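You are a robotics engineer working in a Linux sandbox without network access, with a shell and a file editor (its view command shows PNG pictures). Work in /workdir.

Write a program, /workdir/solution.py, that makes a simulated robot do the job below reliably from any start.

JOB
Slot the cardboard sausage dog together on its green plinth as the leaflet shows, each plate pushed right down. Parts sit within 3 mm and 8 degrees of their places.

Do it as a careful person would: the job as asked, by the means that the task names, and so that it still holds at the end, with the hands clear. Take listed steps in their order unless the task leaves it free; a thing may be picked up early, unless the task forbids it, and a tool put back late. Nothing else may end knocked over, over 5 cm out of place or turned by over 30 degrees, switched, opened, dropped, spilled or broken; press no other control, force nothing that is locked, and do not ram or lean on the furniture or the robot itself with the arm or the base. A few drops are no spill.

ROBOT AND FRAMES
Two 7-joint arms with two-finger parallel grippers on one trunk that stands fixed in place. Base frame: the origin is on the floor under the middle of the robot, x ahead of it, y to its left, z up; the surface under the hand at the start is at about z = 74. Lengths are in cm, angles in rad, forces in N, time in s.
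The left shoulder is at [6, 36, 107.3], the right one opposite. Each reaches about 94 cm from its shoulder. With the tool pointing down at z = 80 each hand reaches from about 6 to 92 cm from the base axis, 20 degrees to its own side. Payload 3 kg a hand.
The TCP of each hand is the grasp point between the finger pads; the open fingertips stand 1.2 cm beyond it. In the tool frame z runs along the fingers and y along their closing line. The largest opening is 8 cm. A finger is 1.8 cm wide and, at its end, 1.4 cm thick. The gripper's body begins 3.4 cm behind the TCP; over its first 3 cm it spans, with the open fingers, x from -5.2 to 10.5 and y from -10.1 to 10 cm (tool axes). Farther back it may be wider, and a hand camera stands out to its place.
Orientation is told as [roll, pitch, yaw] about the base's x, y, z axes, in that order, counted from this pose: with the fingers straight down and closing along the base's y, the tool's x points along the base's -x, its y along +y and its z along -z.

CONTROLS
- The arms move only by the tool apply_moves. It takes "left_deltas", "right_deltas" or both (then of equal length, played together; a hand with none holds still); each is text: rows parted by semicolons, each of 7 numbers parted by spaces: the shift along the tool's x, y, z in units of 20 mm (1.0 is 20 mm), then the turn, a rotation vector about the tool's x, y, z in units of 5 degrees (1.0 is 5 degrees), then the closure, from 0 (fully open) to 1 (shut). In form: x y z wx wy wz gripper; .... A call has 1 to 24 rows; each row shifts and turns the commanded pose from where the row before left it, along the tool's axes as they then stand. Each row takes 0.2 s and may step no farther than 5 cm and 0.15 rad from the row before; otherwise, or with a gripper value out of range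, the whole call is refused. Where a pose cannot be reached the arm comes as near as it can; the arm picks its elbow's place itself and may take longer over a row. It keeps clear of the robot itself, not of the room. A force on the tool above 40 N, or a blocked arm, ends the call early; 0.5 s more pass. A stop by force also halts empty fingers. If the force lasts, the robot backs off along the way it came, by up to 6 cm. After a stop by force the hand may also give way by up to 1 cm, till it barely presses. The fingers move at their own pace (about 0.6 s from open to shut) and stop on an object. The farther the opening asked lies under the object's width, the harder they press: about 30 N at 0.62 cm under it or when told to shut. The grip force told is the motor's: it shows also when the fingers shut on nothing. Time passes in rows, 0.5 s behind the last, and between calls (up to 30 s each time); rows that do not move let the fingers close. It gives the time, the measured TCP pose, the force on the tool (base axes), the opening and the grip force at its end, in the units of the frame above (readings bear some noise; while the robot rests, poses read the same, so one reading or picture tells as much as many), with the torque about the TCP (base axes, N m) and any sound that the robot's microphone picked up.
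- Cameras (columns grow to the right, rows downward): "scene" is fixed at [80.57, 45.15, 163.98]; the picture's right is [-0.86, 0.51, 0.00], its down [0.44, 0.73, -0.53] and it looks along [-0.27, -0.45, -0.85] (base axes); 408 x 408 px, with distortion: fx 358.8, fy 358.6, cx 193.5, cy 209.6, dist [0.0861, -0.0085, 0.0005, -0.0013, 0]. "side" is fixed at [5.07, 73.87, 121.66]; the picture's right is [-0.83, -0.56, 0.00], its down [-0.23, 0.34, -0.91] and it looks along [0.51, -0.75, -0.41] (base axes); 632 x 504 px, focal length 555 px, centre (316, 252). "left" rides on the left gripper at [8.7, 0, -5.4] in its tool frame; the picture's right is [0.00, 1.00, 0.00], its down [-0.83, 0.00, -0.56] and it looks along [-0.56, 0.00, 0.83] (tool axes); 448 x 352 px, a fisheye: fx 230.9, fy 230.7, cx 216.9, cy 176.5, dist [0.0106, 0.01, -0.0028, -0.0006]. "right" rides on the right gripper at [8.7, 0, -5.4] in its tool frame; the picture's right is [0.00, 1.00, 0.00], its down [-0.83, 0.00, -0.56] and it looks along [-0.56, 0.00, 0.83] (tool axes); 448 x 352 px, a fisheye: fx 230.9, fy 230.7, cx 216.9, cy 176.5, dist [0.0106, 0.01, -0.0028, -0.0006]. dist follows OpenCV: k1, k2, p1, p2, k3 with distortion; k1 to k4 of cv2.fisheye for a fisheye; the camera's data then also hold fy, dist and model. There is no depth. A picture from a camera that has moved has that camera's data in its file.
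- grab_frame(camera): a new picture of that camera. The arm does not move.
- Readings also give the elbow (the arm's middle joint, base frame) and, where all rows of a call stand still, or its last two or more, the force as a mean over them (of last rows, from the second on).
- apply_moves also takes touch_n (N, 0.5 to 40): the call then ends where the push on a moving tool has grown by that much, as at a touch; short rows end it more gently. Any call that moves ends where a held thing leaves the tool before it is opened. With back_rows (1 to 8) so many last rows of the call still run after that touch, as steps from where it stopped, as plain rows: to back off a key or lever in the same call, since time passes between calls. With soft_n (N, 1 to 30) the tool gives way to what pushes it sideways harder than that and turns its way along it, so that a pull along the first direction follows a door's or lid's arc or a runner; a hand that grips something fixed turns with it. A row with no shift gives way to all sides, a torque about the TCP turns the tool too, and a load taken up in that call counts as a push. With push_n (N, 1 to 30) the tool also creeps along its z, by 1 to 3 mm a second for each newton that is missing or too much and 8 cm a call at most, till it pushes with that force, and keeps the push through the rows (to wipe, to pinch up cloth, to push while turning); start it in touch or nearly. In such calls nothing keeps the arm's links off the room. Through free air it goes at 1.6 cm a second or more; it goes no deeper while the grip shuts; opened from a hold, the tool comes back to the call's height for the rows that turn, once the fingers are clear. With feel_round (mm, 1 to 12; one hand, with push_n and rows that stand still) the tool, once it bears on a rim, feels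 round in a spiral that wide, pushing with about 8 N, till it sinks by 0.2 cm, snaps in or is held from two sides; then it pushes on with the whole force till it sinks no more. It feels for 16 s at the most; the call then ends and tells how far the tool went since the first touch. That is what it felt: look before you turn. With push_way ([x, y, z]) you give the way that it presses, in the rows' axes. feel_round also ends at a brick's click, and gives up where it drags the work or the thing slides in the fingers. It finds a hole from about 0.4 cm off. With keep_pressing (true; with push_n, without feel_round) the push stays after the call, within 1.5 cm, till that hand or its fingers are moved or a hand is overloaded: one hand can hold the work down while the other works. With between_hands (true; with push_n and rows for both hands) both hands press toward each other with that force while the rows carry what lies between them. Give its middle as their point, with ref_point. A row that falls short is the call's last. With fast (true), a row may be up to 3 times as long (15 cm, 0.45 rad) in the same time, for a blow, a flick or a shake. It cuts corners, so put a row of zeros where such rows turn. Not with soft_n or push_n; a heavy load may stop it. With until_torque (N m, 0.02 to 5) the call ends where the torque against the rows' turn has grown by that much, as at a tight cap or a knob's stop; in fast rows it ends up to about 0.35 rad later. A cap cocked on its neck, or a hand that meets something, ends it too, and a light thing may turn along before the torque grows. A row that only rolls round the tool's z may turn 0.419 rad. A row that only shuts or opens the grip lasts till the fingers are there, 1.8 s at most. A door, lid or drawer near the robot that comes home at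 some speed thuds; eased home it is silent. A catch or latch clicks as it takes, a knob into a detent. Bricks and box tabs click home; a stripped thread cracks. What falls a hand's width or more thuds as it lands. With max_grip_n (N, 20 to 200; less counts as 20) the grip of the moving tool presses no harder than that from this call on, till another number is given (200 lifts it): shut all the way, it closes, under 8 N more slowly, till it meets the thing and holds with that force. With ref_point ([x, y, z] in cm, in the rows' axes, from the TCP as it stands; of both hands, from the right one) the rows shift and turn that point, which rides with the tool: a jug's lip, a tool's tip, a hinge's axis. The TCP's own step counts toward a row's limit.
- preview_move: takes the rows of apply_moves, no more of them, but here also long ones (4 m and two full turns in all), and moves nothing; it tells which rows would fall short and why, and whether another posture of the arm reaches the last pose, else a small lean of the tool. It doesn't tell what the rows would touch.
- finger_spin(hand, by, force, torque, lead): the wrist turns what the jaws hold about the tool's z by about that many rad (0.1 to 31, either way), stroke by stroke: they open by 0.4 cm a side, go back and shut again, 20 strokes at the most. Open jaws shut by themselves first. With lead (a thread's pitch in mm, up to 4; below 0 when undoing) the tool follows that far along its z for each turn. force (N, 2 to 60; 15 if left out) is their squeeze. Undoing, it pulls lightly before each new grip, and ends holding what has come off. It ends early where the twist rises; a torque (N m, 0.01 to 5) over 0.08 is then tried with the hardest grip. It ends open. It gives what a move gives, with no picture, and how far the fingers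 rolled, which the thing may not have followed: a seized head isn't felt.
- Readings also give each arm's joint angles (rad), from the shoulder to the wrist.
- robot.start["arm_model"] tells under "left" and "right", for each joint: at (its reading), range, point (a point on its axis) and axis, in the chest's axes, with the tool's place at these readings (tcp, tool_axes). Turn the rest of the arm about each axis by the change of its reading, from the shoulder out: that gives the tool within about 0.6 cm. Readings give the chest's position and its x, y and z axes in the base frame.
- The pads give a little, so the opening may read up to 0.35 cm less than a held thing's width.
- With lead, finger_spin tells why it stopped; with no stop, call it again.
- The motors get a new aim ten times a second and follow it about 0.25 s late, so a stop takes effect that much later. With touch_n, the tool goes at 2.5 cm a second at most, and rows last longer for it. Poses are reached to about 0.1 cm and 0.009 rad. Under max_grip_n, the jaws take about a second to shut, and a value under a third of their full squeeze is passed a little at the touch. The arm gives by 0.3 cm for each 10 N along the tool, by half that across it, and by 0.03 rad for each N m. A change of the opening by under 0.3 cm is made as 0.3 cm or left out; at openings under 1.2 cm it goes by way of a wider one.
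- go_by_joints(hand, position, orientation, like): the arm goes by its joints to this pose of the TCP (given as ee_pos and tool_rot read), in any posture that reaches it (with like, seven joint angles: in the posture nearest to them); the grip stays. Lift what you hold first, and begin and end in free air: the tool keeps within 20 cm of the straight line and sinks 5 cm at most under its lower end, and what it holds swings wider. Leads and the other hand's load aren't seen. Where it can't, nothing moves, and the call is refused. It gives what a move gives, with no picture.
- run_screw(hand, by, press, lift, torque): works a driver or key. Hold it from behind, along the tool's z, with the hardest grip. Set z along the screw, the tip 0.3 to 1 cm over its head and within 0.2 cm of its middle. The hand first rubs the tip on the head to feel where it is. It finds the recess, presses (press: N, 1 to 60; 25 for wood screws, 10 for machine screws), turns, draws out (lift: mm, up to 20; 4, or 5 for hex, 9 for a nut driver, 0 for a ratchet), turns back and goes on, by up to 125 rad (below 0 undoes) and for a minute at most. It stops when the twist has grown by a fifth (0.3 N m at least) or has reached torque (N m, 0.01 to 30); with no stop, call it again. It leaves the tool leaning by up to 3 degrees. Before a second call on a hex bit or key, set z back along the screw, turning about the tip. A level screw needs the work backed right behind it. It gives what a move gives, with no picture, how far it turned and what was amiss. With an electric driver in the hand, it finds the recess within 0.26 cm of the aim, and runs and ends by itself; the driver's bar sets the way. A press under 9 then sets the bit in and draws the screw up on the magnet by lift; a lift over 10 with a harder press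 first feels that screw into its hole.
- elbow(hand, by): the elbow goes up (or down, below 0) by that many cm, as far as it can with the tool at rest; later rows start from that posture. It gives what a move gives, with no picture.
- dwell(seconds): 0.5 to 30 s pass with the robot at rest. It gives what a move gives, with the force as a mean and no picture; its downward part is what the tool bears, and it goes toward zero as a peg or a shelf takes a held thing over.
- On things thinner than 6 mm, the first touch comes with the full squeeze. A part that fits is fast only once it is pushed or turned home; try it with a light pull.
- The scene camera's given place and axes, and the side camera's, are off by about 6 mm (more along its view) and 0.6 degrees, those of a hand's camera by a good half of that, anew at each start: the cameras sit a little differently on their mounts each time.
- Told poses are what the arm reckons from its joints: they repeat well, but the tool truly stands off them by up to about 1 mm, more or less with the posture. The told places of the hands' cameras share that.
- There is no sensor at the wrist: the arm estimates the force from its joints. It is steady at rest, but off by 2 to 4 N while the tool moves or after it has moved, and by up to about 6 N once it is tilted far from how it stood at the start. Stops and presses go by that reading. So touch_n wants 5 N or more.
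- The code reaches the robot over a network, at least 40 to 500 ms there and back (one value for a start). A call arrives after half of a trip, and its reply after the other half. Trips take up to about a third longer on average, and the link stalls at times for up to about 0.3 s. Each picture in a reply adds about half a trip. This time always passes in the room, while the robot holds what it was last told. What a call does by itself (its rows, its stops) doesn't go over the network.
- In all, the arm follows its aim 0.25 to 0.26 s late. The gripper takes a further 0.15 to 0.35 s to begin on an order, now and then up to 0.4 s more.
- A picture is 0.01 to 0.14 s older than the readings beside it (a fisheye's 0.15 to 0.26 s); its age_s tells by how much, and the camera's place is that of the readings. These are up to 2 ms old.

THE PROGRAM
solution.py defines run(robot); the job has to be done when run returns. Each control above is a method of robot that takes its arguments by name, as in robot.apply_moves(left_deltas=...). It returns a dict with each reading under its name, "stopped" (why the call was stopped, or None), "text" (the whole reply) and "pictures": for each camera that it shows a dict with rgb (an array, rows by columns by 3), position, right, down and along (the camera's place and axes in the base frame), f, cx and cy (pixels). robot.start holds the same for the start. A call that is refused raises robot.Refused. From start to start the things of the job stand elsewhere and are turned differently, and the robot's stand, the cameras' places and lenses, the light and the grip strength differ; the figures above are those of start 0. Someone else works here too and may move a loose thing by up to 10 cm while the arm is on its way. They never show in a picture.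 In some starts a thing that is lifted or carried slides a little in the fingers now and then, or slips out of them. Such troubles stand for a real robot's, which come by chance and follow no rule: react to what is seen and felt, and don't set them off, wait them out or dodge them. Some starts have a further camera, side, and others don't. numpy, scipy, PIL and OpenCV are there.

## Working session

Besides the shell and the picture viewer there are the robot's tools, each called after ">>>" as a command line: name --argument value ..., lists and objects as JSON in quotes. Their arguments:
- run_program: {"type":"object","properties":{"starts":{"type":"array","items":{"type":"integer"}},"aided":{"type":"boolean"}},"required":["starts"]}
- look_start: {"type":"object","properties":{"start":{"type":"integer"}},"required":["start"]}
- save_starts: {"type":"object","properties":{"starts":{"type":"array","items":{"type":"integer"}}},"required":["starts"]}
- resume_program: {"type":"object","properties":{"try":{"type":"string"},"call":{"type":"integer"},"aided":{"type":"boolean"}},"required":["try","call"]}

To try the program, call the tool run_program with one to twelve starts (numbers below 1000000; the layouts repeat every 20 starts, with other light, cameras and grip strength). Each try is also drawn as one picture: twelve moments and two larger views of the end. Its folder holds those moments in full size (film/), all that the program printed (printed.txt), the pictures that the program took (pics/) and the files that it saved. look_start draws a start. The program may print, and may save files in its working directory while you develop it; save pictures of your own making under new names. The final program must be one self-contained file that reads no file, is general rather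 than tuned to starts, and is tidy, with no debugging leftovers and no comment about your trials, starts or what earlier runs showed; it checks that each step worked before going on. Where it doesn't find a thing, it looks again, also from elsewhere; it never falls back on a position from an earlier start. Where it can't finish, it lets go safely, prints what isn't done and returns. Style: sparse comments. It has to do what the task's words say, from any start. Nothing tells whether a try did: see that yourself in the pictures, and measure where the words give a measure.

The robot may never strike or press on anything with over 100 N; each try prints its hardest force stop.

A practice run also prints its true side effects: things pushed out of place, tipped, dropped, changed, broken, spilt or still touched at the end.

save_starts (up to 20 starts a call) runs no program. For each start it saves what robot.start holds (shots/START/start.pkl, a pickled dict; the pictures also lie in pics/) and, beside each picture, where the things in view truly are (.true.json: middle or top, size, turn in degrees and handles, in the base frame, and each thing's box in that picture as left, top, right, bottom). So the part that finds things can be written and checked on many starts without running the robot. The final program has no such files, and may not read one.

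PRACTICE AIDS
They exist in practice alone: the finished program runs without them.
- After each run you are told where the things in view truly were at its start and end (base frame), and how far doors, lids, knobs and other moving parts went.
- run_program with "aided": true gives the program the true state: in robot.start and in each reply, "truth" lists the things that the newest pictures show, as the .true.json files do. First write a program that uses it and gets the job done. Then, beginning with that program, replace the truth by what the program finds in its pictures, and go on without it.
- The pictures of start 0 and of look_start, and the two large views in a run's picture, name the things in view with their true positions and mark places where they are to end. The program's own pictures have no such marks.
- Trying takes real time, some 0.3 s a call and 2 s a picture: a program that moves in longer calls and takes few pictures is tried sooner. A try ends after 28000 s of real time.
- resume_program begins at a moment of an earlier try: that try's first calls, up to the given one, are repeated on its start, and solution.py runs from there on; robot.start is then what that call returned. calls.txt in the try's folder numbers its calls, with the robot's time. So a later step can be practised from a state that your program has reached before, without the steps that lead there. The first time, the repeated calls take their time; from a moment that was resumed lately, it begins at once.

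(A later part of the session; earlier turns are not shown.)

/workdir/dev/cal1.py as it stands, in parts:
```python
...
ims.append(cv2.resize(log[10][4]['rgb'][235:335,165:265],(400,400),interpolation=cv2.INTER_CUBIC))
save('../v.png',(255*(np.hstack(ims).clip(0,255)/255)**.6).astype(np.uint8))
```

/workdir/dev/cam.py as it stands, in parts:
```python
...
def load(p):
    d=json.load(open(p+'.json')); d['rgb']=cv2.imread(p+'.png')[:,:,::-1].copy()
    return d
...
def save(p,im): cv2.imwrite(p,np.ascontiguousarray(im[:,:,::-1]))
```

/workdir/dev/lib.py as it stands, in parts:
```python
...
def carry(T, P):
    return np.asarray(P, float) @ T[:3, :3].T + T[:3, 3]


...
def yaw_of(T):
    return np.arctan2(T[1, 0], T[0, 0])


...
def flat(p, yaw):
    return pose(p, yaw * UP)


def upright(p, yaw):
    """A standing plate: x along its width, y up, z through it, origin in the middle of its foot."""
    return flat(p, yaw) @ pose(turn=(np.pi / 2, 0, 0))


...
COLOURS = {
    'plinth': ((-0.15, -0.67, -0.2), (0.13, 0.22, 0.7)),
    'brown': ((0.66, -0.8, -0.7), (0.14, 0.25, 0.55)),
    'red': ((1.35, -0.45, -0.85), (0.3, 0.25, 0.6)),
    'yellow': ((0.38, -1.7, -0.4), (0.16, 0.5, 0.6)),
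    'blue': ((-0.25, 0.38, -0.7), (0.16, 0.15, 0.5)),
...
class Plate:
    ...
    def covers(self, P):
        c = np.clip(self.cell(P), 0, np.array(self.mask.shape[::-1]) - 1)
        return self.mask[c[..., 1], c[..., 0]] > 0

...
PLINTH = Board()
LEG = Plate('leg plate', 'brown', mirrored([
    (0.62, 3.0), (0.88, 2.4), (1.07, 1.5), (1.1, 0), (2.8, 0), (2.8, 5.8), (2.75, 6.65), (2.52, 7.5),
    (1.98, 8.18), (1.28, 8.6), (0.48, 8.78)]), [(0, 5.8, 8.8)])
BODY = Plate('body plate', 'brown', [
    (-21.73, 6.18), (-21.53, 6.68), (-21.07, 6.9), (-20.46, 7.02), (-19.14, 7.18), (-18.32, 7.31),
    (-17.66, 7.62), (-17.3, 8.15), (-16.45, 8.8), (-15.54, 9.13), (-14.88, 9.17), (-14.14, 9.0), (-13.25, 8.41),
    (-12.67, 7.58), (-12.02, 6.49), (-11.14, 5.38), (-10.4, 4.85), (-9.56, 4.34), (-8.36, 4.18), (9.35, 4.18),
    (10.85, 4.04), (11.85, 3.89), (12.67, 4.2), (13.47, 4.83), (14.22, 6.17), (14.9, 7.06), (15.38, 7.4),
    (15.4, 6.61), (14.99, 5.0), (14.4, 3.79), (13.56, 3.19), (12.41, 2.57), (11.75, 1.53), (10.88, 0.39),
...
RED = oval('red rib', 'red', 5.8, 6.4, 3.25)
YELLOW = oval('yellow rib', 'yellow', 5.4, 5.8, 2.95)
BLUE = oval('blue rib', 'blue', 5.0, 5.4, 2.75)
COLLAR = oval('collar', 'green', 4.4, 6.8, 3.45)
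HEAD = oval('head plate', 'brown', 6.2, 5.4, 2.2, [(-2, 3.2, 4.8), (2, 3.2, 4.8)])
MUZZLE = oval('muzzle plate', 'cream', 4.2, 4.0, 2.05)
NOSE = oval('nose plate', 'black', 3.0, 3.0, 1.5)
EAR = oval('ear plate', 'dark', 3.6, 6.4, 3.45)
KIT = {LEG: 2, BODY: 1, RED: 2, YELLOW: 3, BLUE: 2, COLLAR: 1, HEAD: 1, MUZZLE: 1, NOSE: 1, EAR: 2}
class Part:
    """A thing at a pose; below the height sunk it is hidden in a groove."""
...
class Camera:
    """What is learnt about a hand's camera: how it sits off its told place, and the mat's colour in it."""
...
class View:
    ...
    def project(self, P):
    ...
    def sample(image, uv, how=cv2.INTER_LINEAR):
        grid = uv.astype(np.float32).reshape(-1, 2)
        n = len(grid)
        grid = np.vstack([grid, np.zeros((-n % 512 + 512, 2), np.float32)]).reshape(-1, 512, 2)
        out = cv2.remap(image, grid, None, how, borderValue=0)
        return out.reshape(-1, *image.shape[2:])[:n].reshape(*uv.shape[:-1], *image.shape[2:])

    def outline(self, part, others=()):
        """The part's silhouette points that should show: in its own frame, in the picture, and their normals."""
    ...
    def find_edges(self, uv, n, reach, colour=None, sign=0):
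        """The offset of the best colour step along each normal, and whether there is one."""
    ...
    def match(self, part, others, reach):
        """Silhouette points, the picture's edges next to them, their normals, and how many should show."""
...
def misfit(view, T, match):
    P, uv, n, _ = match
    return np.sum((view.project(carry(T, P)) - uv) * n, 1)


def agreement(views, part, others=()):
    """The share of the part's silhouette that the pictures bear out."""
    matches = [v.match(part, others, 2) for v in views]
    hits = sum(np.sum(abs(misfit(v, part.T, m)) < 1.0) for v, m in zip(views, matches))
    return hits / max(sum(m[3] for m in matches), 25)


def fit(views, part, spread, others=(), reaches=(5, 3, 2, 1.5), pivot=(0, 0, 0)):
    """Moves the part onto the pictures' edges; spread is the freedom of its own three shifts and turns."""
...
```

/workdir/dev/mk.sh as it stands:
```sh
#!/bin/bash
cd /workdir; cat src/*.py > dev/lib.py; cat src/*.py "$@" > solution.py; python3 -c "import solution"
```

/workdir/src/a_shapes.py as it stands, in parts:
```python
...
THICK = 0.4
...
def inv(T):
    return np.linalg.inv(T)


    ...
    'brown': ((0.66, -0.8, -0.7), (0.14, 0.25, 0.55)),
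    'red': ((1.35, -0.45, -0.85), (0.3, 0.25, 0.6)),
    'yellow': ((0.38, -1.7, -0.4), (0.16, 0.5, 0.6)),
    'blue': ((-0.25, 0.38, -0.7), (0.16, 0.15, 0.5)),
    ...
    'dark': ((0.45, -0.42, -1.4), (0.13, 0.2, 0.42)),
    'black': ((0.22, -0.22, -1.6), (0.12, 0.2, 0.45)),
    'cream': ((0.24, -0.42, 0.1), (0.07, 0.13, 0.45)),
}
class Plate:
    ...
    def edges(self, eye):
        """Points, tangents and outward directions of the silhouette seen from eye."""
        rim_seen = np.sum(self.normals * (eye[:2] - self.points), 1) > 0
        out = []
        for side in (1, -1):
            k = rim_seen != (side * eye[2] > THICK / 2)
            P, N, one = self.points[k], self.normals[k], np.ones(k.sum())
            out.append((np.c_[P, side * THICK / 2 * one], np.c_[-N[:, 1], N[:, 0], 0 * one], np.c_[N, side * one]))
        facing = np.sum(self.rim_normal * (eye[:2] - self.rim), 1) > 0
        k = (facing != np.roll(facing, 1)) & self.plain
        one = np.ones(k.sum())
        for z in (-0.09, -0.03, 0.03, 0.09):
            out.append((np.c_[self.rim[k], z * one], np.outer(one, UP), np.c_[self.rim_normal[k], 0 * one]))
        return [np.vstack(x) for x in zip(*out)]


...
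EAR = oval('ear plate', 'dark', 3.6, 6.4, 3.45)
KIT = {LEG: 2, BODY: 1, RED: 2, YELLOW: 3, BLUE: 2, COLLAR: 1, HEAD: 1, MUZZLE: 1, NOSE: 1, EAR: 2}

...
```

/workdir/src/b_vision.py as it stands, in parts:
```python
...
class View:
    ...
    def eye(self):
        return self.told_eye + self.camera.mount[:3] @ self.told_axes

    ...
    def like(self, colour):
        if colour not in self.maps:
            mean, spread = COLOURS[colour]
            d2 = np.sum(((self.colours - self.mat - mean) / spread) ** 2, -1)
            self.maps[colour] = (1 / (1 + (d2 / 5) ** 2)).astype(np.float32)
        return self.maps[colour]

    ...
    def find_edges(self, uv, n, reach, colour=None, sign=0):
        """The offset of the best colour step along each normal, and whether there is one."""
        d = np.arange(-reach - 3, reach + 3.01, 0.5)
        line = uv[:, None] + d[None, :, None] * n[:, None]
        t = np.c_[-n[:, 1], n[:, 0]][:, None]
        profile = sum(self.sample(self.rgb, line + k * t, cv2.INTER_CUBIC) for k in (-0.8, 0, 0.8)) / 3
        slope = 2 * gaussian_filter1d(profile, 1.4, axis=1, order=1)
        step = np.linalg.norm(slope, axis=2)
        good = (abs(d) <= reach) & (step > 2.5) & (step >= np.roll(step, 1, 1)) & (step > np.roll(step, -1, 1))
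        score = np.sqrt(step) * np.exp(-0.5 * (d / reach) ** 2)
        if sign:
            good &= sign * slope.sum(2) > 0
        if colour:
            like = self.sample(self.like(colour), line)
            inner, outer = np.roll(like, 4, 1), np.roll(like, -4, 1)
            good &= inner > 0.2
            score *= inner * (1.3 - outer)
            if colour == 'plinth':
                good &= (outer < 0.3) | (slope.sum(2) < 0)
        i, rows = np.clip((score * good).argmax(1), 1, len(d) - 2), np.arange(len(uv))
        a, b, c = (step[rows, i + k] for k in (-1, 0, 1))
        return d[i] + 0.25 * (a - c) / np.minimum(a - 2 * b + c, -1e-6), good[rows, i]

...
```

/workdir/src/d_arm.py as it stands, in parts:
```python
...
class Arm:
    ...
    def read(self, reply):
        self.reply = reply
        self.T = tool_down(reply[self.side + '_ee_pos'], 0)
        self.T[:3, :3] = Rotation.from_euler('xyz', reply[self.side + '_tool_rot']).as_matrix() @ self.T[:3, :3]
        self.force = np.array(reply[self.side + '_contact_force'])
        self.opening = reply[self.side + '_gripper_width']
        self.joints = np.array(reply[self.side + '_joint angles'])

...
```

>>> run_program --starts '[6,9,10,13,18]' --aided true

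```text
start 6: the program ran to its end; ended at 45 s after 34 calls; force stops 0; side effects: none; picture: runs/006_start6/film.png
truly, at the start (base frame, cm): green plinth middle [61.0, -4.3, 75.3], turned -52.0 degrees; body plate middle [45.7, 0.4, 79.8], turned -88.0 degrees; leg plate middle [64.8, 34.6, 79.4], turned -88.0 degrees; leg plate middle [67.3, -23.4, 79.4], turned -88.0 degrees; red rib middle [57.8, 25.5, 78.2], turned -88.0 degrees; yellow rib middle [50.4, 25.2, 77.9], turned -88.0 degrees; red rib middle [60.3, -32.5, 78.2], turned -88.0 degrees; yellow rib middle [52.9, -32.8, 77.9], turned -88.0 degrees; blue rib middle [45.1, -24.3, 77.7], turned -88.0 degrees; yellow rib middle [45.5, -33.1, 77.9], turned -88.0 degrees; blue rib middle [52.5, -24.0, 77.7], turned -88.0 degrees; green collar middle [57.5, 34.3, 78.4], turned -88.0 degrees; head plate middle [65.2, 25.8, 77.7], turned -88.0 degrees; muzzle plate middle [43.0, 24.9, 77.0], turned -88.0 degrees; nose plate middle [42.7, 33.6, 76.5], turned -88.0 degrees; ear plate middle [50.1, 34.0, 78.2], turned -88.0 degrees
truly, at the end (base frame, cm): green plinth middle [61.0, -4.3, 75.3], turned -52.0 degrees; body plate middle [45.7, 0.4, 79.8], turned -88.0 degrees; leg plate middle [64.8, 34.6, 79.4], turned -88.0 degrees; leg plate middle [67.3, -23.4, 79.4], turned -88.0 degrees; red rib middle [57.8, 25.5, 78.2], turned -88.0 degrees; yellow rib middle [50.4, 25.2, 77.9], turned -88.0 degrees; red rib middle [60.3, -32.5, 78.2], turned -88.0 degrees; yellow rib middle [52.9, -32.8, 77.9], turned -88.0 degrees; blue rib middle [45.1, -24.3, 77.7], turned -88.0 degrees; yellow rib middle [45.5, -33.1, 77.9], turned -88.0 degrees; blue rib middle [52.5, -24.0,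 77.7], turned -88.0 degrees; green collar middle [57.5, 34.3, 78.4], turned -88.0 degrees; head plate middle [65.2, 25.8, 77.7], turned -88.0 degrees; muzzle plate middle [43.0, 24.9, 77.0], turned -88.0 degrees; nose plate middle [42.7, 33.6, 76.5], turned -88.0 degrees; ear plate middle [50.1, 34.0, 78.2], turned -88.0 degrees

start 9: the program ran to its end; ended at 43 s after 34 calls; force stops 0; side effects: none; picture: runs/006_start9/film.png
truly, at the start (base frame, cm): green plinth middle [67.6, 13.9, 75.3], turned -87.0 degrees; body plate middle [52.5, 15.2, 79.8], turned -87.0 degrees; leg plate middle [71.4, 49.5, 79.4], turned -87.0 degrees; leg plate middle [74.4, -8.4, 79.4], turned -87.0 degrees; red rib middle [64.4, 40.3, 78.2], turned -87.0 degrees; yellow rib middle [57.0, 39.9, 77.9], turned -87.0 degrees; red rib middle [67.5, -17.6, 78.2], turned -87.0 degrees; yellow rib middle [60.1, -18.0, 77.9], turned -87.0 degrees; blue rib middle [52.2, -9.6, 77.7], turned -87.0 degrees; yellow rib middle [52.7, -18.4, 77.9], turned -87.0 degrees; blue rib middle [59.6, -9.2, 77.7], turned -87.0 degrees; green collar middle [64.0, 49.1, 78.4], turned -87.0 degrees; head plate middle [71.8, 40.7, 77.7], turned -87.0 degrees; muzzle plate middle [49.7, 39.6, 77.0], turned -87.0 degrees; nose plate middle [49.2, 48.3, 76.5], turned -87.0 degrees; ear plate middle [56.6, 48.7, 78.2], turned -87.0 degrees
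truly, at the end (base frame, cm): green plinth middle [67.6, 13.9, 75.3], turned -87.0 degrees; body plate middle [52.5, 15.2, 79.8], turned -87.0 degrees; leg plate middle [71.4, 49.5, 79.4], turned -87.0 degrees; leg plate middle [74.4, -8.4, 79.4], turned -87.0 degrees; red rib middle [64.4, 40.3, 78.2], turned -87.0 degrees; yellow rib middle [57.0, 39.9, 77.9], turned -87.0 degrees; red rib middle [67.5, -17.6, 78.2], turned -87.0 degrees; yellow rib middle [60.1, -18.0, 77.9], turned -87.0 degrees; blue rib middle [52.2, -9.6, 77.7], turned -87.0 degrees; yellow rib middle [52.7, -18.4, 77.9], turned -87.0 degrees; blue rib middle [59.6, -9.2, 77.7], turned -87.0 degrees; green collar middle [64.0, 49.1, 78.4], turned -87.0 degrees; head plate middle [71.8, 40.7, 77.7], turned -87.0 degrees; muzzle plate middle [49.7, 39.6, 77.0], turned -87.0 degrees; nose plate middle [49.2, 48.3, 76.5], turned -87.0 degrees; ear plate middle [56.6, 48.7, 78.2], turned -87.0 degrees

start 10: the program ran to its end; ended at 57 s after 34 calls; force stops 0; side effects: none; picture: runs/006_start10/film.png
truly, at the start (base frame, cm): green plinth middle [69.3, -1.3, 75.3], turned -103.0 degrees; body plate middle [52.8, 3.2, 79.8], turned -85.0 degrees; leg plate middle [70.2, 38.2, 79.4], turned -85.0 degrees; leg plate middle [75.6, -19.5, 79.4], turned -85.0 degrees; red rib middle [63.6, 28.8, 78.2], turned -85.0 degrees; yellow rib middle [56.3, 28.1, 77.9], turned -85.0 degrees; red rib middle [69.0, -28.9, 78.2], turned -85.0 degrees; yellow rib middle [61.6, -29.6, 77.9], turned -85.0 degrees; blue rib middle [53.4, -21.6, 77.7], turned -85.0 degrees; yellow rib middle [54.3, -30.3, 77.9], turned -85.0 degrees; blue rib middle [60.8, -20.9, 77.7],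 turned -85.0 degrees; green collar middle [62.8, 37.6, 78.4], turned -85.0 degrees; head plate middle [71.0, 29.5, 77.7], turned -85.0 degrees; muzzle plate middle [48.9, 27.4, 77.0], turned -85.0 degrees; nose plate middle [48.1, 36.2, 76.5], turned -85.0 degrees; ear plate middle [55.4, 36.9, 78.2], turned -85.0 degrees
truly, at the end (base frame, cm): green plinth middle [69.3, -1.3, 75.3], turned -103.0 degrees; body plate middle [52.8, 3.2, 79.8], turned -85.0 degrees; leg plate middle [70.2, 38.2, 79.4], turned -85.0 degrees; leg plate middle [75.6, -19.5, 79.4], turned -85.0 degrees; red rib middle [63.6, 28.8, 78.2], turned -85.0 degrees; yellow rib middle [56.3, 28.1, 77.9], turned -85.0 degrees; red rib middle [69.0, -28.9, 78.2], turned -85.0 degrees; yellow rib middle [61.6, -29.6, 77.9], turned -85.0 degrees; blue rib middle [53.4, -21.6, 77.7], turned -85.0 degrees; yellow rib middle [54.3, -30.3, 77.9], turned -85.0 degrees; blue rib middle [60.8, -20.9, 77.7], turned -85.0 degrees; green collar middle [62.8, 37.6, 78.4], turned -85.0 degrees; head plate middle [71.0, 29.5, 77.7], turned -85.0 degrees; muzzle plate middle [48.9, 27.4, 77.0], turned -85.0 degrees; nose plate middle [48.1, 36.2, 76.5], turned -85.0 degrees; ear plate middle [55.4, 36.9, 78.2], turned -85.0 degrees

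start 13: the program ran to its end; ended at 46 s after 34 calls; force stops 0; side effects: none; picture: runs/006_start13/film.png
truly, at the start (base frame, cm): green plinth middle [69.8, 9.3, 75.3], turned 106.0 degrees; body plate middle [53.9, 7.2, 79.8], turned -95.0 degrees; leg plate middle [77.3, 38.5, 79.4], turned -95.0 degrees; leg plate middle [72.2, -19.2, 79.4], turned -95.0 degrees; red rib middle [69.1, 30.4, 78.2], turned -95.0 degrees; yellow rib middle [61.8, 31.1, 77.9], turned -95.0 degrees; red rib middle [64.1, -27.4, 78.2], turned -95.0 degrees; yellow rib middle [56.7, -26.7, 77.9], turned -95.0 degrees; blue rib middle [50.1, -17.3, 77.7], turned -95.0 degrees; yellow rib middle [49.3, -26.1, 77.9], turned -95.0 degrees; blue rib middle [57.5, -17.9, 77.7], turned -95.0 degrees; green collar middle [69.9, 39.2, 78.4], turned -95.0 degrees; head plate middle [76.5, 29.8, 77.7], turned -95.0 degrees; muzzle plate middle [54.4, 31.7, 77.0], turned -95.0 degrees; nose plate middle [55.2, 40.5, 76.5], turned -95.0 degrees; ear plate middle [62.5, 39.8, 78.2], turned -95.0 degrees
truly, at the end (base frame, cm): green plinth middle [69.8, 9.3, 75.3], turned 106.0 degrees; body plate middle [53.9, 7.2, 79.8], turned -95.0 degrees; leg plate middle [77.3, 38.5, 79.4], turned -95.0 degrees; leg plate middle [72.2, -19.2, 79.4], turned -95.0 degrees; red rib middle [69.1, 30.4, 78.2], turned -95.0 degrees; yellow rib middle [61.8, 31.1, 77.9], turned -95.0 degrees; red rib middle [64.1, -27.4, 78.2], turned -95.0 degrees; yellow rib middle [56.7, -26.7, 77.9], turned -95.0 degrees; blue rib middle [50.1, -17.3, 77.7], turned -95.0 degrees; yellow rib middle [49.3, -26.1, 77.9], turned -95.0 degrees; blue rib middle [57.5, -17.9, 77.7], turned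 -95.0 degrees; green collar middle [69.9, 39.2, 78.4], turned -95.0 degrees; head plate middle [76.5, 29.8, 77.7], turned -95.0 degrees; muzzle plate middle [54.4, 31.7, 77.0], turned -95.0 degrees; nose plate middle [55.2, 40.5, 76.5], turned -95.0 degrees; ear plate middle [62.5, 39.8, 78.2], turned -95.0 degrees

start 18: the program ran to its end; ended at 44 s after 34 calls; force stops 0; side effects: none; picture: runs/006_start18/film.png
truly, at the start (base frame, cm): green plinth middle [71.2, 11.9, 75.3], turned -106.0 degrees; body plate middle [58.1, 11.4, 79.8], turned -92.0 degrees; leg plate middle [79.8, 44.0, 79.4], turned -92.0 degrees; leg plate middle [77.9, -14.0, 79.4], turned -92.0 degrees; red rib middle [72.1, 35.4, 78.2], turned -92.0 degrees; yellow rib middle [64.7, 35.7, 77.9], turned -92.0 degrees; red rib middle [70.2, -22.5, 78.2], turned -92.0 degrees; yellow rib middle [62.8, -22.3, 77.9], turned -92.0 degrees; blue rib middle [55.7, -13.2, 77.7], turned -92.0 degrees; yellow rib middle [55.4, -22.0, 77.9], turned -92.0 degrees; blue rib middle [63.1, -13.5, 77.7], turned -92.0 degrees; green collar middle [72.4, 44.2, 78.4], turned -92.0 degrees; head plate middle [79.5, 35.2, 77.7], turned -92.0 degrees; muzzle plate middle [57.3, 35.9, 77.0], turned -92.0 degrees; nose plate middle [57.6, 44.7, 76.5], turned -92.0 degrees; ear plate middle [65.0, 44.5, 78.2], turned -92.0 degrees
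truly, at the end (base frame, cm): green plinth middle [71.2, 11.9, 75.3], turned -106.0 degrees; body plate middle [58.1, 11.4, 79.8], turned -92.0 degrees; leg plate middle [79.8, 44.0, 79.4], turned -92.0 degrees; leg plate middle [77.9, -14.0, 79.4], turned -92.0 degrees; red rib middle [72.1, 35.4, 78.2], turned -92.0 degrees; yellow rib middle [64.7, 35.7, 77.9], turned -92.0 degrees; red rib middle [70.2, -22.5, 78.2], turned -92.0 degrees; yellow rib middle [62.8, -22.3, 77.9], turned -92.0 degrees; blue rib middle [55.7, -13.2, 77.7], turned -92.0 degrees; yellow rib middle [55.4, -22.0, 77.9], turned -92.0 degrees; blue rib middle [63.1, -13.5, 77.7], turned -92.0 degrees; green collar middle [72.4, 44.2, 78.4], turned -92.0 degrees; head plate middle [79.5, 35.2, 77.7], turned -92.0 degrees; muzzle plate middle [57.3, 35.9, 77.0], turned -92.0 degrees; nose plate middle [57.6, 44.7, 76.5], turned -92.0 degrees; ear plate middle [65.0, 44.5, 78.2], turned -92.0 degrees
```

```bash
ls /workdir/runs
```

```text
002_start0
003_start0
004_start0
005_start0
006_start10
006_start13
006_start18
006_start6
006_start9
```

```bash
cd /workdir/src; cat > c_find.py <<'EOF'


# ---------------------------------------------------------------- finding

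class Survey:
    """Colour likeness over the table top, level by level, averaged over several views."""
    STEP = 0.3
    XS, YS = np.arange(28, 96, STEP), np.arange(-54, 66, STEP)

    def __init__(self, views, heights, colours):
        self.views = views
        X, Y = np.meshgrid(self.XS, self.YS, indexing='ij')
        self.like = {c: np.zeros((len(heights), *X.shape), np.float32) for c in colours}
        for k, z in enumerate(heights):
            P, total = np.stack([X, Y, 0 * X + z], -1), 0.02
            for v in views:
                uv = v.project(P)
                weight = v.sample(v.clear, uv) * 900 / np.sum((P - v.eye) ** 2, -1)
                total = total + weight
                for c in colours:
                    self.like[c][k] += weight * v.sample(v.like(c), uv)
            for c in colours:
                self.like[c][k] /= total

    def best(self, colour, pattern, yaws, count):
        """The best places (score, x, y, yaw) of a pattern of rows (x, y, level, weight)."""
        pad = int(np.hypot(pattern[:, 0], pattern[:, 1]).max() / self.STEP) + 2
        like = np.pad(self.like[colour], ((0, 0), (pad, pad), (pad, pad)))
        nx, ny = len(self.XS), len(self.YS)
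        top, turn = np.full((nx, ny), -1, np.float32), np.zeros((nx, ny))
        for yaw in yaws:
            cells = np.round(pattern[:, :2] @ flat((0, 0, 0), yaw)[:2, :2].T / self.STEP).astype(int) + pad
            score = np.zeros((nx, ny), np.float32)
            for (i, j), k, w in zip(cells, pattern[:, 2].astype(int), pattern[:, 3].astype(np.float32)):
                score += w * like[k, i:i + nx, j:j + ny]
            turn[score > top] = yaw
            top = np.maximum(top, score)
        out = []
        for _ in range(count):
            i, j = np.unravel_index(top.argmax(), top.shape)
            out.append((top[i, j], self.XS[i], self.YS[j], turn[i, j]))
            top[max(i - 6, 0):i + 7, max(j - 6, 0):j + 7] = -1
        return [c for c in out if c[0] > 0.12]


def signed(rows, inside, outside):
    weight = inside / inside.sum() - outside / outside.sum()
    return np.c_[rows, weight][weight != 0]


def find_plinth(views, top, dog=()):
    x, y = (a.ravel() for a in np.meshgrid(np.arange(-13.2, 13.3, 1.2), (-5.2, -3.7, -1.5, 1.5, 3.7, 5.2)))
    inside = (abs(x) < 12.3) & (abs(y) < 4.4)
    survey = Survey(views, [top], ['plinth'])
    for _, px, py, yaw in survey.best('plinth', signed(np.c_[x, y, 0 * x], inside, ~inside),
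                                      np.radians(np.arange(-180, 0, 3)), 2):
        plinth = Part(PLINTH, flat((px, py, top), yaw))
        if fit(views, plinth, (1, 1, 1, 0.01, 0.01, 0.1), dog, (8, 5, 3, 2, 2)) > 0.35:
            plinth.T = flat(plinth.p, yaw_of(plinth.T))
            return plinth
    return None


LEVELS = np.arange(1.4, 10.1, 0.5)
STANDING = (0.5, 0.15, 0.5, 0.02, 0.1, 0.005)


def find_plates(survey, shape, foot, yaws, count, others):
    """Up to count plates of a shape that stand in grooves with their feet at the given height."""
    step = 0.9 if shape is BODY else 0.4
    xs = np.arange(shape.low[0] - 1, shape.outline[:, 0].max() + 1.2, step)
    x, level = (a.ravel() for a in np.meshgrid(xs, np.arange(len(LEVELS))))
    ring = np.linspace(0, 2 * np.pi, 12, endpoint=False)
    P, ring = np.c_[x, LEVELS[level] - 0.4][:, None], np.c_[np.cos(ring), np.sin(ring)]
    inside = shape.covers(P + 0.2 * ring).all(1)
    outside = shape.covers(P + 1.0 * ring).any(1) & ~shape.covers(P + 0.45 * ring).any(1)
    found = []
    for score, px, py, yaw in survey.best(shape.colour, signed(np.c_[x, 0 * x, level], inside, outside), yaws,
                                          count + 3):
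        part = Part(shape, upright((px, py, foot), yaw), sunk=1.2)
        if any(np.linalg.norm((part.p - o.p)[:2]) < 2.5 for o in [*others, *found]):
            continue
        views = sorted((v for v in survey.views if len(v.outline(part)[0]) > 20),
                       key=lambda v: np.linalg.norm(v.eye - part.p))[:3]
        part.seen = fit(views, part, STANDING, others, (3, 2, 1.5)) if views else 0
        part.score = score
        if part.seen > 0.6 and len(found) < count:
            found.append(part)
    return found


def calibrate(views, plinth):
    """Finds how the camera sits from views of the plinth and of the shut fingers; gives the worst view's share."""
    camera, shut = views[0].camera, next(v for v in views if v.opening < 0.3)
    tip = carry(shut.tool, [(0.9, y, 1.2) for y in np.linspace(-0.6, 0.6, 13)])
    x = np.r_[camera.mount, plinth.p, yaw_of(plinth.T)]
    prior = np.r_[0.4, 0.4, 0.5, 0.01, 0.01, 0.01]

    def put(x):
        camera.mount, plinth.T = x[:6], flat(x[6:9], x[9])

    for reach in (14, 9, 5, 3, 2, 1.5):
        put(x)
        matches = [v.match(plinth, (), reach) for v in views]
        uv = shut.project(tip)
        n = np.tile((0.0, -1.0), (len(tip), 1))
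        offset, ok = shut.find_edges(uv, n, reach + 3, sign=1)
        rows = (uv[:, 1] - offset)[ok]

        def errors(x):
            put(x)
            return np.concatenate([*(misfit(v, plinth.T, m) for v, m in zip(views, matches)),
                                   shut.project(tip[ok])[:, 1] - rows, 0.3 * x[:6] / prior])

        x = least_squares(errors, x, loss='cauchy', f_scale=reach / 4, x_scale=np.r_[prior, 1, 1, 1, 0.1]).x
    put(x)
    return min(agreement([v], plinth) for v in views)
EOF
../dev/mk.sh; cd ../dev; cat > o1.py <<'EOF'
from lib import *
import pickle,time,sys
np.set_printoptions(precision=2,suppress=True,linewidth=200)
for st in (6,9,10,13,18):
    log,truth=pickle.load(open(f'../runs/006_start{st}/log.pkl','rb'))
    cam={s:Camera() for s in ('left','right')}
    V=[(t,s,View(p,cam[s],T,o)) for t,s,p,T,o in log]
    t0=time.time()
    pl=find_plinth([v for t,s,v in V if t=='over'],75.5); print('start',st,pl.p,np.degrees(yaw_of(pl.T)).round(1),truth[0]['centre'],truth[0]['yaw'],round(time.time()-t0,1))
    for s in cam:
        p=Part(PLINTH,pl.T.copy()); a=calibrate([v for t,ss,v in V if ss==s and t in('cal','body')],p)
        print(' ',s,round(a,2),cam[s].mount[:3],np.degrees(cam[s].mount[3:]),p.p,np.degrees(yaw_of(p.T)).round(2))
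    floor=p.p[2]-1.4
    S=Survey([v for t,s,v in V if t in('rack','body')],floor+LEVELS,[c for c in COLOURS if c!='plinth']); found=[]
    for sh,n in KIT.items():
        f=find_plates(S,sh,floor+(.6 if sh is BODY else .4),np.radians(np.arange(-102,-77,2 if sh is BODY else 6)),n,found); found+=f
        if len(f)<n: print('  MISSING',sh.name)
    out=[]
    for f in found:
        d=min((np.array(t['centre'])-carry(f.T,[-3.15 if f.shape is BODY else 0,f.shape.height/2,0]) for t in truth),key=np.linalg.norm)
        out.append(f'{f.shape.name[:4]} {f.score:.2f}/{f.seen:.2f}/{np.linalg.norm(d):.1f}')
    print('  ',' '.join(out),round(time.time()-t0,1))
EOF
python3 o1.py
```

```text
start 6 [60.84 -4.6  76.34] -52.2 [61.0, -4.3, 75.3] -52.0 0.3
  left 0.95 [ 0.31 -0.22  0.26] [ 0.01 -0.43 -0.38] [60.99 -4.35 75.78] -52.08
  right 0.98 [-0.13 -0.06  0.13] [ 0.07 -0.35  0.01] [60.81 -4.26 75.81] -52.04
   leg  0.85/0.93/0.2 leg  0.79/0.91/0.1 body 0.73/0.81/0.3 red  0.83/0.94/0.4 red  0.80/0.86/0.2 yell 0.61/0.90/0.3 yell 0.56/0.92/0.1 yell 0.55/0.85/0.3 blue 0.85/0.94/0.4 blue 0.85/0.93/0.3 coll 0.88/0.93/0.2 head 0.81/0.92/0.3 muzz 0.44/0.67/25.7 nose 0.56/0.95/0.3 ear  0.81/0.96/7.2 ear  0.78/0.96/0.2 3.2
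start 9 [67.56 13.92 75.77] -87.0 [67.6, 13.9, 75.3] -87.0 0.3
  left 0.99 [-0.22  0.06  0.46] [ 0.04  0.07 -0.2 ] [67.66 13.71 75.7 ] -86.91
  right 1.0 [ 0.04 -0.24  0.21] [ 0.49  0.18 -0.4 ] [67.63 13.82 75.71] -87.0
  MISSING muzzle plate
   leg  0.86/0.96/0.2 leg  0.83/0.89/0.5 body 0.73/0.84/0.3 red  0.88/0.97/0.4 red  0.82/0.97/0.2 yell 0.66/0.90/0.4 yell 0.62/0.87/0.4 yell 0.56/0.89/0.3 blue 0.88/0.97/0.3 blue 0.86/0.94/0.4 coll 0.89/0.93/0.5 head 0.81/0.96/0.3 nose 0.59/0.87/0.6 ear  0.81/0.99/7.4 ear  0.68/0.94/0.5 3.1
start 10 [69.32 -0.82 75.84] -102.3 [69.3, -1.3, 75.3] -103.0 0.2
  left 0.99 [-0.02 -0.38 -0.68] [ 0.53 -0.07  0.32] [69.33 -1.29 75.74] -103.38
  right 0.99 [-0.09 -0.03  0.98] [ 0.08 -0.21 -0.23] [69.39 -1.16 75.72] -103.49
  MISSING muzzle plate
   leg  0.82/0.95/0.3 leg  0.80/0.95/0.3 body 0.69/0.77/0.4 red  0.84/0.96/0.3 red  0.81/0.91/0.4 yell 0.60/0.93/0.4 yell 0.54/0.81/0.4 yell 0.53/0.86/0.2 blue 0.81/0.93/0.5 blue 0.81/0.93/0.4 coll 0.88/0.90/0.2 head 0.84/0.90/0.3 nose 0.61/0.90/0.4 ear  0.81/0.96/7.5 ear  0.73/0.96/0.4 2.9
start 13 [70.15  9.39 75.52] -73.6 [69.8, 9.3, 75.3] 106.0 0.2
  left 0.84 [-0.36 -0.13  0.2 ] [ 0.24 -0.01 -0.16] [69.85  9.26 75.77] -73.5
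  right 1.0 [0.15 0.01 0.28] [ 0.26 -0.26 -0.21] [69.7   9.19 75.78] -73.6
  MISSING muzzle plate
   leg  0.86/0.97/0.3 leg  0.82/0.91/0.1 body 0.71/0.76/0.3 red  0.87/0.96/0.4 red  0.80/0.97/0.2 yell 0.65/0.91/0.3 yell 0.61/0.90/0.2 yell 0.55/0.89/0.3 blue 0.87/0.97/0.4 blue 0.80/0.95/0.3 coll 0.89/0.98/0.2 head 0.79/0.96/0.3 nose 0.71/0.91/0.3 ear  0.84/0.97/7.5 ear  0.74/0.99/0.3 2.9
start 18 [70.83 11.95 75.8 ] -106.0 [71.2, 11.9, 75.3] -106.0 0.3
  left 0.7 [ 0.41 -0.21  0.06] [0.39 0.3  0.24] [71.22 11.98 75.79] -106.12
  right 0.99 [ 0.03 -0.09  0.41] [ 0.32 -0.08  0.04] [71.17 12.14 75.73] -106.04
  MISSING muzzle plate
   leg  0.86/0.96/0.3 leg  0.81/0.85/0.2 body 0.79/0.83/0.4 red  0.86/0.98/0.4 red  0.79/0.91/0.2 yell 0.64/0.88/0.4 yell 0.61/0.94/0.2 yell 0.60/0.87/0.3 blue 0.83/0.95/0.4 blue 0.80/0.92/0.4 coll 0.86/0.94/0.3 head 0.73/0.92/0.3 nose 0.73/0.91/0.4 ear  0.81/0.97/7.2 ear  0.74/0.96/0.3 3.3
```

```bash
cd /workdir/src; sed -i 's/(0.9, y, 1.2) for y/(0.9, y, 0.95) for y/' c_find.py; ../dev/mk.sh; cd ../dev; cat > o2.py <<'EOF'
from lib import *
import pickle,time,sys,collections
from cam import save
np.set_printoptions(precision=2,suppress=True,linewidth=200)
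S=collections.defaultdict(list); ims=[]
SH={'leg plate':LEG,'red rib':RED,'yellow rib':YELLOW,'blue rib':BLUE,'green collar':COLLAR,'head plate':HEAD,'muzzle plate':MUZZLE,'nose plate':NOSE,'ear plate':EAR}
for st in (6,9,10,13,18):
    log,truth=pickle.load(open(f'../runs/006_start{st}/log.pkl','rb'))
    cam={s:Camera() for s in ('left','right')}
    V=[(t,s,View(p,cam[s],T,o)) for t,s,p,T,o in log]
    pl=find_plinth([v for t,s,v in V if t=='over'],75.5)
    for s in cam:
        p=Part(PLINTH,pl.T.copy()); a=calibrate([v for t,ss,v in V if ss==s and t in('cal','body')],p)
    for t in truth:
        if t['name'] not in SH: continue
        sh=SH[t['name']]; T=upright([*t['centre'][:2],75],np.radians(t['yaw']))
        for tag,s,v in V:
            d=T[:3,3]-v.eye
            if tag!='rack' or d[0]<8 or abs(d[1])>14: continue
            P=carry(T,[(a,sh.height*b,0.2) for a in (-.7,.7) for b in (.55,.7,.8)]); uv=v.project(P)
            if v.sample(v.clear,uv).min()<1: continue
            S[sh.colour].append(np.median(v.sample(v.colours,uv),0)-v.mat)
            if sh is MUZZLE:
                S['wood'].append(np.median(v.sample(v.colours,v.project(carry(T,[(a,1,-5.5) for a in (-2.8,-2.4,2.4,2.8)]))),0)-v.mat)
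                u,w=uv.mean(0).astype(int); ims.append(np.vstack([cv2.resize(x[max(w-40,0):,u-60:u+60][:80],(300,200)) for x in (v.rgb,255*v.like('cream')[...,None].repeat(3,2))]))
for k,v in S.items():
    v=np.array(v); print(f'{k:8s}',len(v),np.median(v,0),v.min(0),v.max(0),COLOURS.get(k))
save('../v.png',np.hstack(ims[:5]).astype(np.uint8))
EOF
python3 o2.py
```

```text
brown    29 [ 0.67 -0.79 -0.76] [ 0.64 -0.88 -0.86] [ 0.71 -0.73 -0.49] ((0.66, -0.8, -0.7), (0.14, 0.25, 0.55))
red      20 [ 1.44 -0.41 -0.93] [ 1.41 -0.48 -1.26] [ 1.48 -0.36 -0.69] ((1.35, -0.45, -0.85), (0.3, 0.25, 0.6))
yellow   22 [ 0.43 -1.86 -0.59] [ 0.38 -2.05 -0.85] [ 0.47 -1.64 -0.3 ] ((0.38, -1.7, -0.4), (0.16, 0.5, 0.6))
blue     14 [-0.26  0.36 -0.95] [-0.3   0.3  -1.04] [-0.2   0.42 -0.8 ] ((-0.25, 0.38, -0.7), (0.16, 0.15, 0.5))
green    10 [-0.45 -0.93 -0.93] [-0.47 -1.   -1.19] [-0.43 -0.91 -0.77] ((-0.42, -0.85, -0.9), (0.18, 0.28, 0.55))
cream    5 [ 0.33 -0.46 -0.28] [ 0.32 -0.46 -0.33] [ 0.35 -0.44 -0.13] ((0.24, -0.42, 0.1), (0.07, 0.13, 0.45))
wood     5 [ 0.36 -0.48  0.15] [ 0.35 -0.48  0.09] [ 0.36 -0.47  0.2 ] None
black    5 [ 0.3  -0.27 -1.8 ] [ 0.24 -0.29 -1.85] [ 0.32 -0.21 -1.49] ((0.22, -0.22, -1.6), (0.12, 0.2, 0.45))
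dark     7 [ 0.46 -0.41 -1.48] [ 0.43 -0.44 -1.61] [ 0.51 -0.29 -1.31] ((0.45, -0.42, -1.4), (0.13, 0.2, 0.42))
```

View /workdir/v.png

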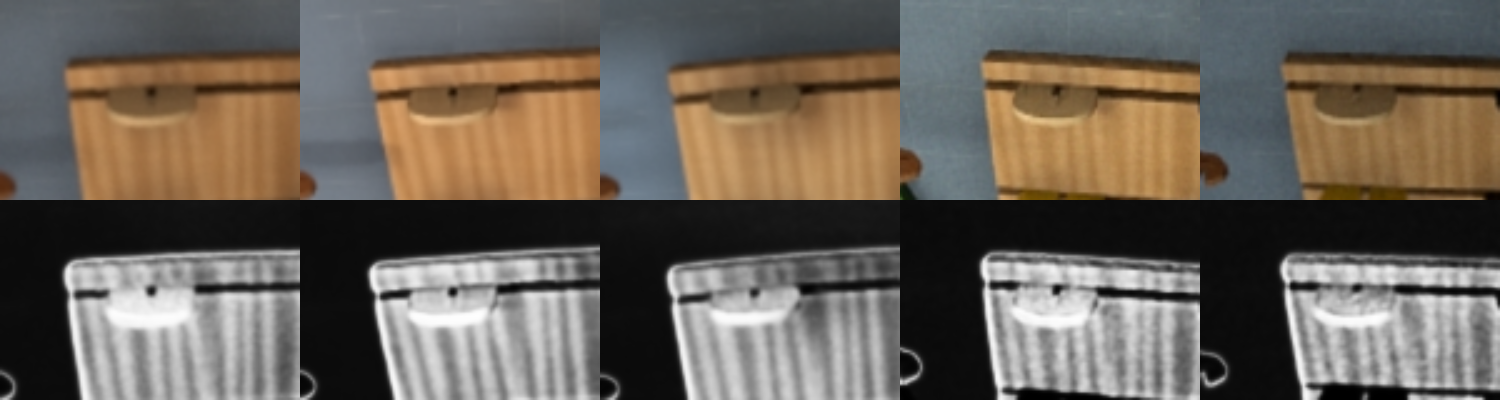

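```bash
cd /workdir/src; python3 - <<'EOF'
import re
def sub(f,a,b):
    s=open(f).read(); assert a in s,a; open(f,'w').write(s.replace(a,b))
sub('a_shapes.py',"'cream': ((0.24, -0.42, 0.1), (0.07, 0.13, 0.45)),","'cream': ((0.31, -0.45, -0.2), (0.09, 0.14, 0.5)),")
sub('a_shapes.py',"'black': ((0.22, -0.22, -1.6), (0.12, 0.2, 0.45)),","'black': ((0.26, -0.25, -1.65), (0.11, 0.18, 0.45)),")
sub('a_shapes.py',"'red': ((1.35, -0.45, -0.85)","'red': ((1.35, -0.42, -0.85)")
sub('a_shapes.py',"'yellow': ((0.38, -1.7, -0.4)","'yellow': ((0.4, -1.75, -0.45)")
sub('a_shapes.py',"""            k = rim_seen != (side * eye[2] > THICK / 2)
""","""            k = rim_seen != (side * eye[2] > THICK / 2)
            if self.colour == 'cream' and abs(eye[2]) > 3:  # only its shaded face stands out from the wood
                k = np.full(len(k), side * eye[2] > 0)
""")
sub('b_vision.py',"""        if colour not in self.maps:
            mean""","""        if colour == 'shaded cream' and colour not in self.maps:
            light = self.colours[..., 2]
            around = cv2.medianBlur((light * 45).astype(np.uint8), 45) / 45
            self.maps[colour] = (self.like('cream') * np.clip((around - light - 0.08) / 0.15, 0, 1)).astype(np.float32)
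        if colour not in self.maps:
            mean""")
s=open('c_find.py').read()
a=s.index("    found = []\n    for score"); b=s.index("def calibrate")
s=s[:a]+'''    pattern, ranked, found = signed(np.c_[x, 0 * x, level], inside, outside), [], []
    for score, px, py, yaw in survey.best(search_colour(shape), pattern, yaws, count + 5):
        part = Part(shape, upright((px, py, foot), yaw), sunk=1.2)
        views = sorted((v for v in survey.views if len(v.outline(part)[0]) > 20),
                       key=lambda v: np.linalg.norm(v.eye - part.p))[:3]
        if views and (seen := fit(views, part, STANDING, others, (3, 2, 1.5))) > 0.6:
            ranked.append((score + seen, part))
            part.score, part.seen = score, seen
    for _, part in sorted(ranked, key=lambda r: -r[0]):
        if len(found) < count and all(np.linalg.norm((part.p - o.p)[:2]) > 2.5 for o in [*others, *found]):
            found.append(part)
    print('      ',shape.name,[round(float(r[0]),2) for r in ranked]) if shape in (MUZZLE,NOSE,EAR,HEAD,LEG) else 0
    return found


'''+s[b:]
s=s.replace('''def find_plates(''','''def search_colour(shape):
    return 'shaded cream' if shape.colour == 'cream' else shape.colour


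def find_plates(''')
open('c_find.py','w').write(s)
EOF
../dev/mk.sh; cd ../dev; sed -i "s/\[c for c in COLOURS if c!='plinth'\]/{search_colour(s) for s in KIT}/" o1.py; python3 o1.py | sed 's/leg  0.*head [^ ]*//' | grep -v start
```

```text
  left 0.95 [ 0.31 -0.08  0.05] [ 0.01 -0.43 -0.38] [60.99 -4.35 76.03] -52.08
  right 0.98 [-0.13  0.08 -0.08] [ 0.07 -0.35  0.01] [60.81 -4.27 76.06] -52.04
       leg plate [1.78, 1.7, 1.41]
       head plate [1.73]
       muzzle plate [1.12, 1.14, 1.07]
       nose plate [1.41, 0.89, 0.95]
       ear plate [1.77, 1.74]
    muzz 0.46/0.68/0.4 nose 0.27/0.68/12.6 ear  0.81/0.96/7.2 ear  0.78/0.96/0.1 6.0
  left 0.99 [-0.22  0.2   0.25] [ 0.04  0.07 -0.2 ] [67.66 13.71 75.95] -86.91
  right 1.0 [ 0.04 -0.1   0.01] [ 0.49  0.18 -0.4 ] [67.63 13.82 75.96] -87.01
       leg plate [1.82, 1.72, 1.26]
       head plate [1.78, 1.07]
       muzzle plate []
  MISSING muzzle plate
       nose plate [1.48]
       ear plate [1.79, 1.62]
    nose 0.61/0.87/0.3 ear  0.81/0.99/7.4 ear  0.68/0.94/0.2 5.7
  left 0.99 [-0.02 -0.24 -0.88] [ 0.53 -0.07  0.32] [69.32 -1.29 75.99] -103.38
  right 0.99 [-0.09  0.11  0.77] [ 0.08 -0.21 -0.23] [69.39 -1.16 75.97] -103.49
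       leg plate [1.77, 1.76, 1.46, 1.42, 1.09]
       head plate [1.75, 1.25]
       muzzle plate [1.18, 1.11, 1.25]
       nose plate [1.53]
       ear plate [1.77, 1.69]
    muzz 0.42/0.83/10.8 nose 0.63/0.90/0.2 ear  0.81/0.96/7.4 ear  0.73/0.96/0.1 5.9
  left 0.84 [-0.37  0.01 -0.01] [ 0.24 -0.01 -0.16] [69.85  9.26 76.02] -73.5
  right 1.0 [0.15 0.15 0.07] [ 0.26 -0.26 -0.21] [69.7   9.19 76.03] -73.61
       leg plate [1.83, 1.73, 1.4]
       head plate [1.75, 1.25]
       muzzle plate [1.21, 1.25, 1.07]
       nose plate [1.64]
       ear plate [1.81, 1.72]
    muzz 0.51/0.73/14.7 nose 0.74/0.91/0.1 ear  0.84/0.97/7.4 ear  0.74/0.99/0.0 5.7
  left 0.69 [ 0.41 -0.07 -0.15] [0.39 0.29 0.24] [71.22 11.98 76.04] -106.12
  right 0.99 [0.03 0.05 0.2 ] [ 0.32 -0.08  0.04] [71.17 12.14 75.98] -106.04
       leg plate [1.83, 1.66, 1.47, 1.53]
       head plate [1.66, 1.19]
       muzzle plate [1.39, 1.2, 1.12, 1.12, 1.06, 1.11]
       nose plate [1.67]
       ear plate [1.78, 1.71]
    muzz 0.60/0.79/0.1 nose 0.76/0.91/0.1 ear  0.81/0.97/7.2 ear  0.74/0.96/0.0 5.8
```

```bash
cd /workdir/src; python3 - <<'EOF'
def sub(f,a,b):
    s=open(f).read(); assert a in s,a; open(f,'w').write(s.replace(a,b))
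sub('c_find.py',"""                weight = v.sample(v.clear, uv) * 900 / np.sum((P - v.eye) ** 2, -1)
""","""                d2 = (P - v.eye) ** 2
                weight = v.sample(v.clear, uv) * 2000 * (d2[..., 0] + 4) / d2.sum(-1) ** 2
""")
sub('c_find.py',"""        views = sorted((v for v in survey.views if len(v.outline(part)[0]) > 20),
""","""        views = sorted((v for v in survey.views if faces(v, part)),
""")
sub('c_find.py',"""def search_colour(""","""def faces(view, part):
    eye = carry(inv(part.T), view.eye)
    return abs(eye[2]) > 0.25 * np.linalg.norm(eye) and len(view.outline(part)[0]) > 20


def search_colour(""")
sub('c_find.py',"""    print('      ',shape.name,[round(float(r[0]),2) for r in ranked]) if shape in (MUZZLE,NOSE,EAR,HEAD,LEG) else 0
""","""    print('      ',shape.name,[(round(float(r[1].score),2),round(float(r[1].seen),2),r[1].p[:2].round(0).tolist()) for r in ranked]) if shape in (MUZZLE,) else 0
""")
sub('b_vision.py',"""            if colour == 'plinth':
                good &= (outer < 0.3) | (slope.sum(2) < 0)
""","""            if colour == 'plinth':
                good &= (outer < 0.3) | (slope.sum(2) < 0)
            if colour == 'cream':
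                good &= step > 0.06 * profile.mean(2)
""")
sub('a_shapes.py',"MUZZLE: 1, NOSE: 1, EAR: 2}","NOSE: 1, EAR: 2, MUZZLE: 1}")
EOF
../dev/mk.sh; cd ../dev; cat >> o1.py <<'EOF'
    print('   truth',[t['centre'] for t in truth if 'muzz' in t['name']])
    v=[v for t,s,v in V if t=='rack'][0]; ims=globals().get('ims',[])+[np.vstack([v.rgb[:200,50:400],255*v.like('shaded cream')[:200,50:400,None].repeat(3,2)])]
from cam import save
save('../v.png',np.hstack(ims).astype(np.uint8))
EOF
python3 o1.py | grep -v -e start -e left -e right | sed 's/leg  0.*head [^ ]*//'
```

```text
       muzzle plate [(0.58, 0.88, [43.0, 25.0])]
    nose 0.74/0.98/0.2 ear  0.81/0.96/7.2 ear  0.80/0.96/0.1 muzz 0.58/0.88/0.1 5.6
   truth [[43.0, 24.9, 77.0]]
       muzzle plate [(0.72, 0.87, [50.0, 39.0])]
    nose 0.76/0.90/0.3 ear  0.81/0.99/7.4 ear  0.72/0.94/0.2 muzz 0.72/0.87/0.2 5.5
   truth [[49.7, 39.6, 77.0]]
       muzzle plate [(0.63, 0.84, [49.0, 27.0]), (0.37, 0.61, [80.0, 20.0]), (0.35, 0.66, [48.0, 35.0])]
    nose 0.74/0.88/0.2 ear  0.81/0.96/7.4 ear  0.78/0.98/0.1 muzz 0.63/0.84/0.1 5.6
   truth [[48.9, 27.4, 77.0]]
       muzzle plate [(0.72, 0.85, [54.0, 32.0]), (0.52, 0.71, [83.0, 17.0]), (0.45, 0.62, [93.0, 12.0])]
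    nose 0.78/0.93/0.1 ear  0.84/0.97/7.4 ear  0.76/0.99/0.0 muzz 0.72/0.85/0.0 5.7
   truth [[54.4, 31.7, 77.0]]
       muzzle plate [(0.76, 0.82, [57.0, 36.0]), (0.54, 0.67, [96.0, 11.0]), (0.46, 0.62, [87.0, 22.0]), (0.42, 0.65, [96.0, 13.0])]
    nose 0.78/0.85/0.1 ear  0.81/0.97/7.2 ear  0.76/0.96/0.0 muzz 0.76/0.82/0.1 5.6
   truth [[57.3, 35.9, 77.0]]
```

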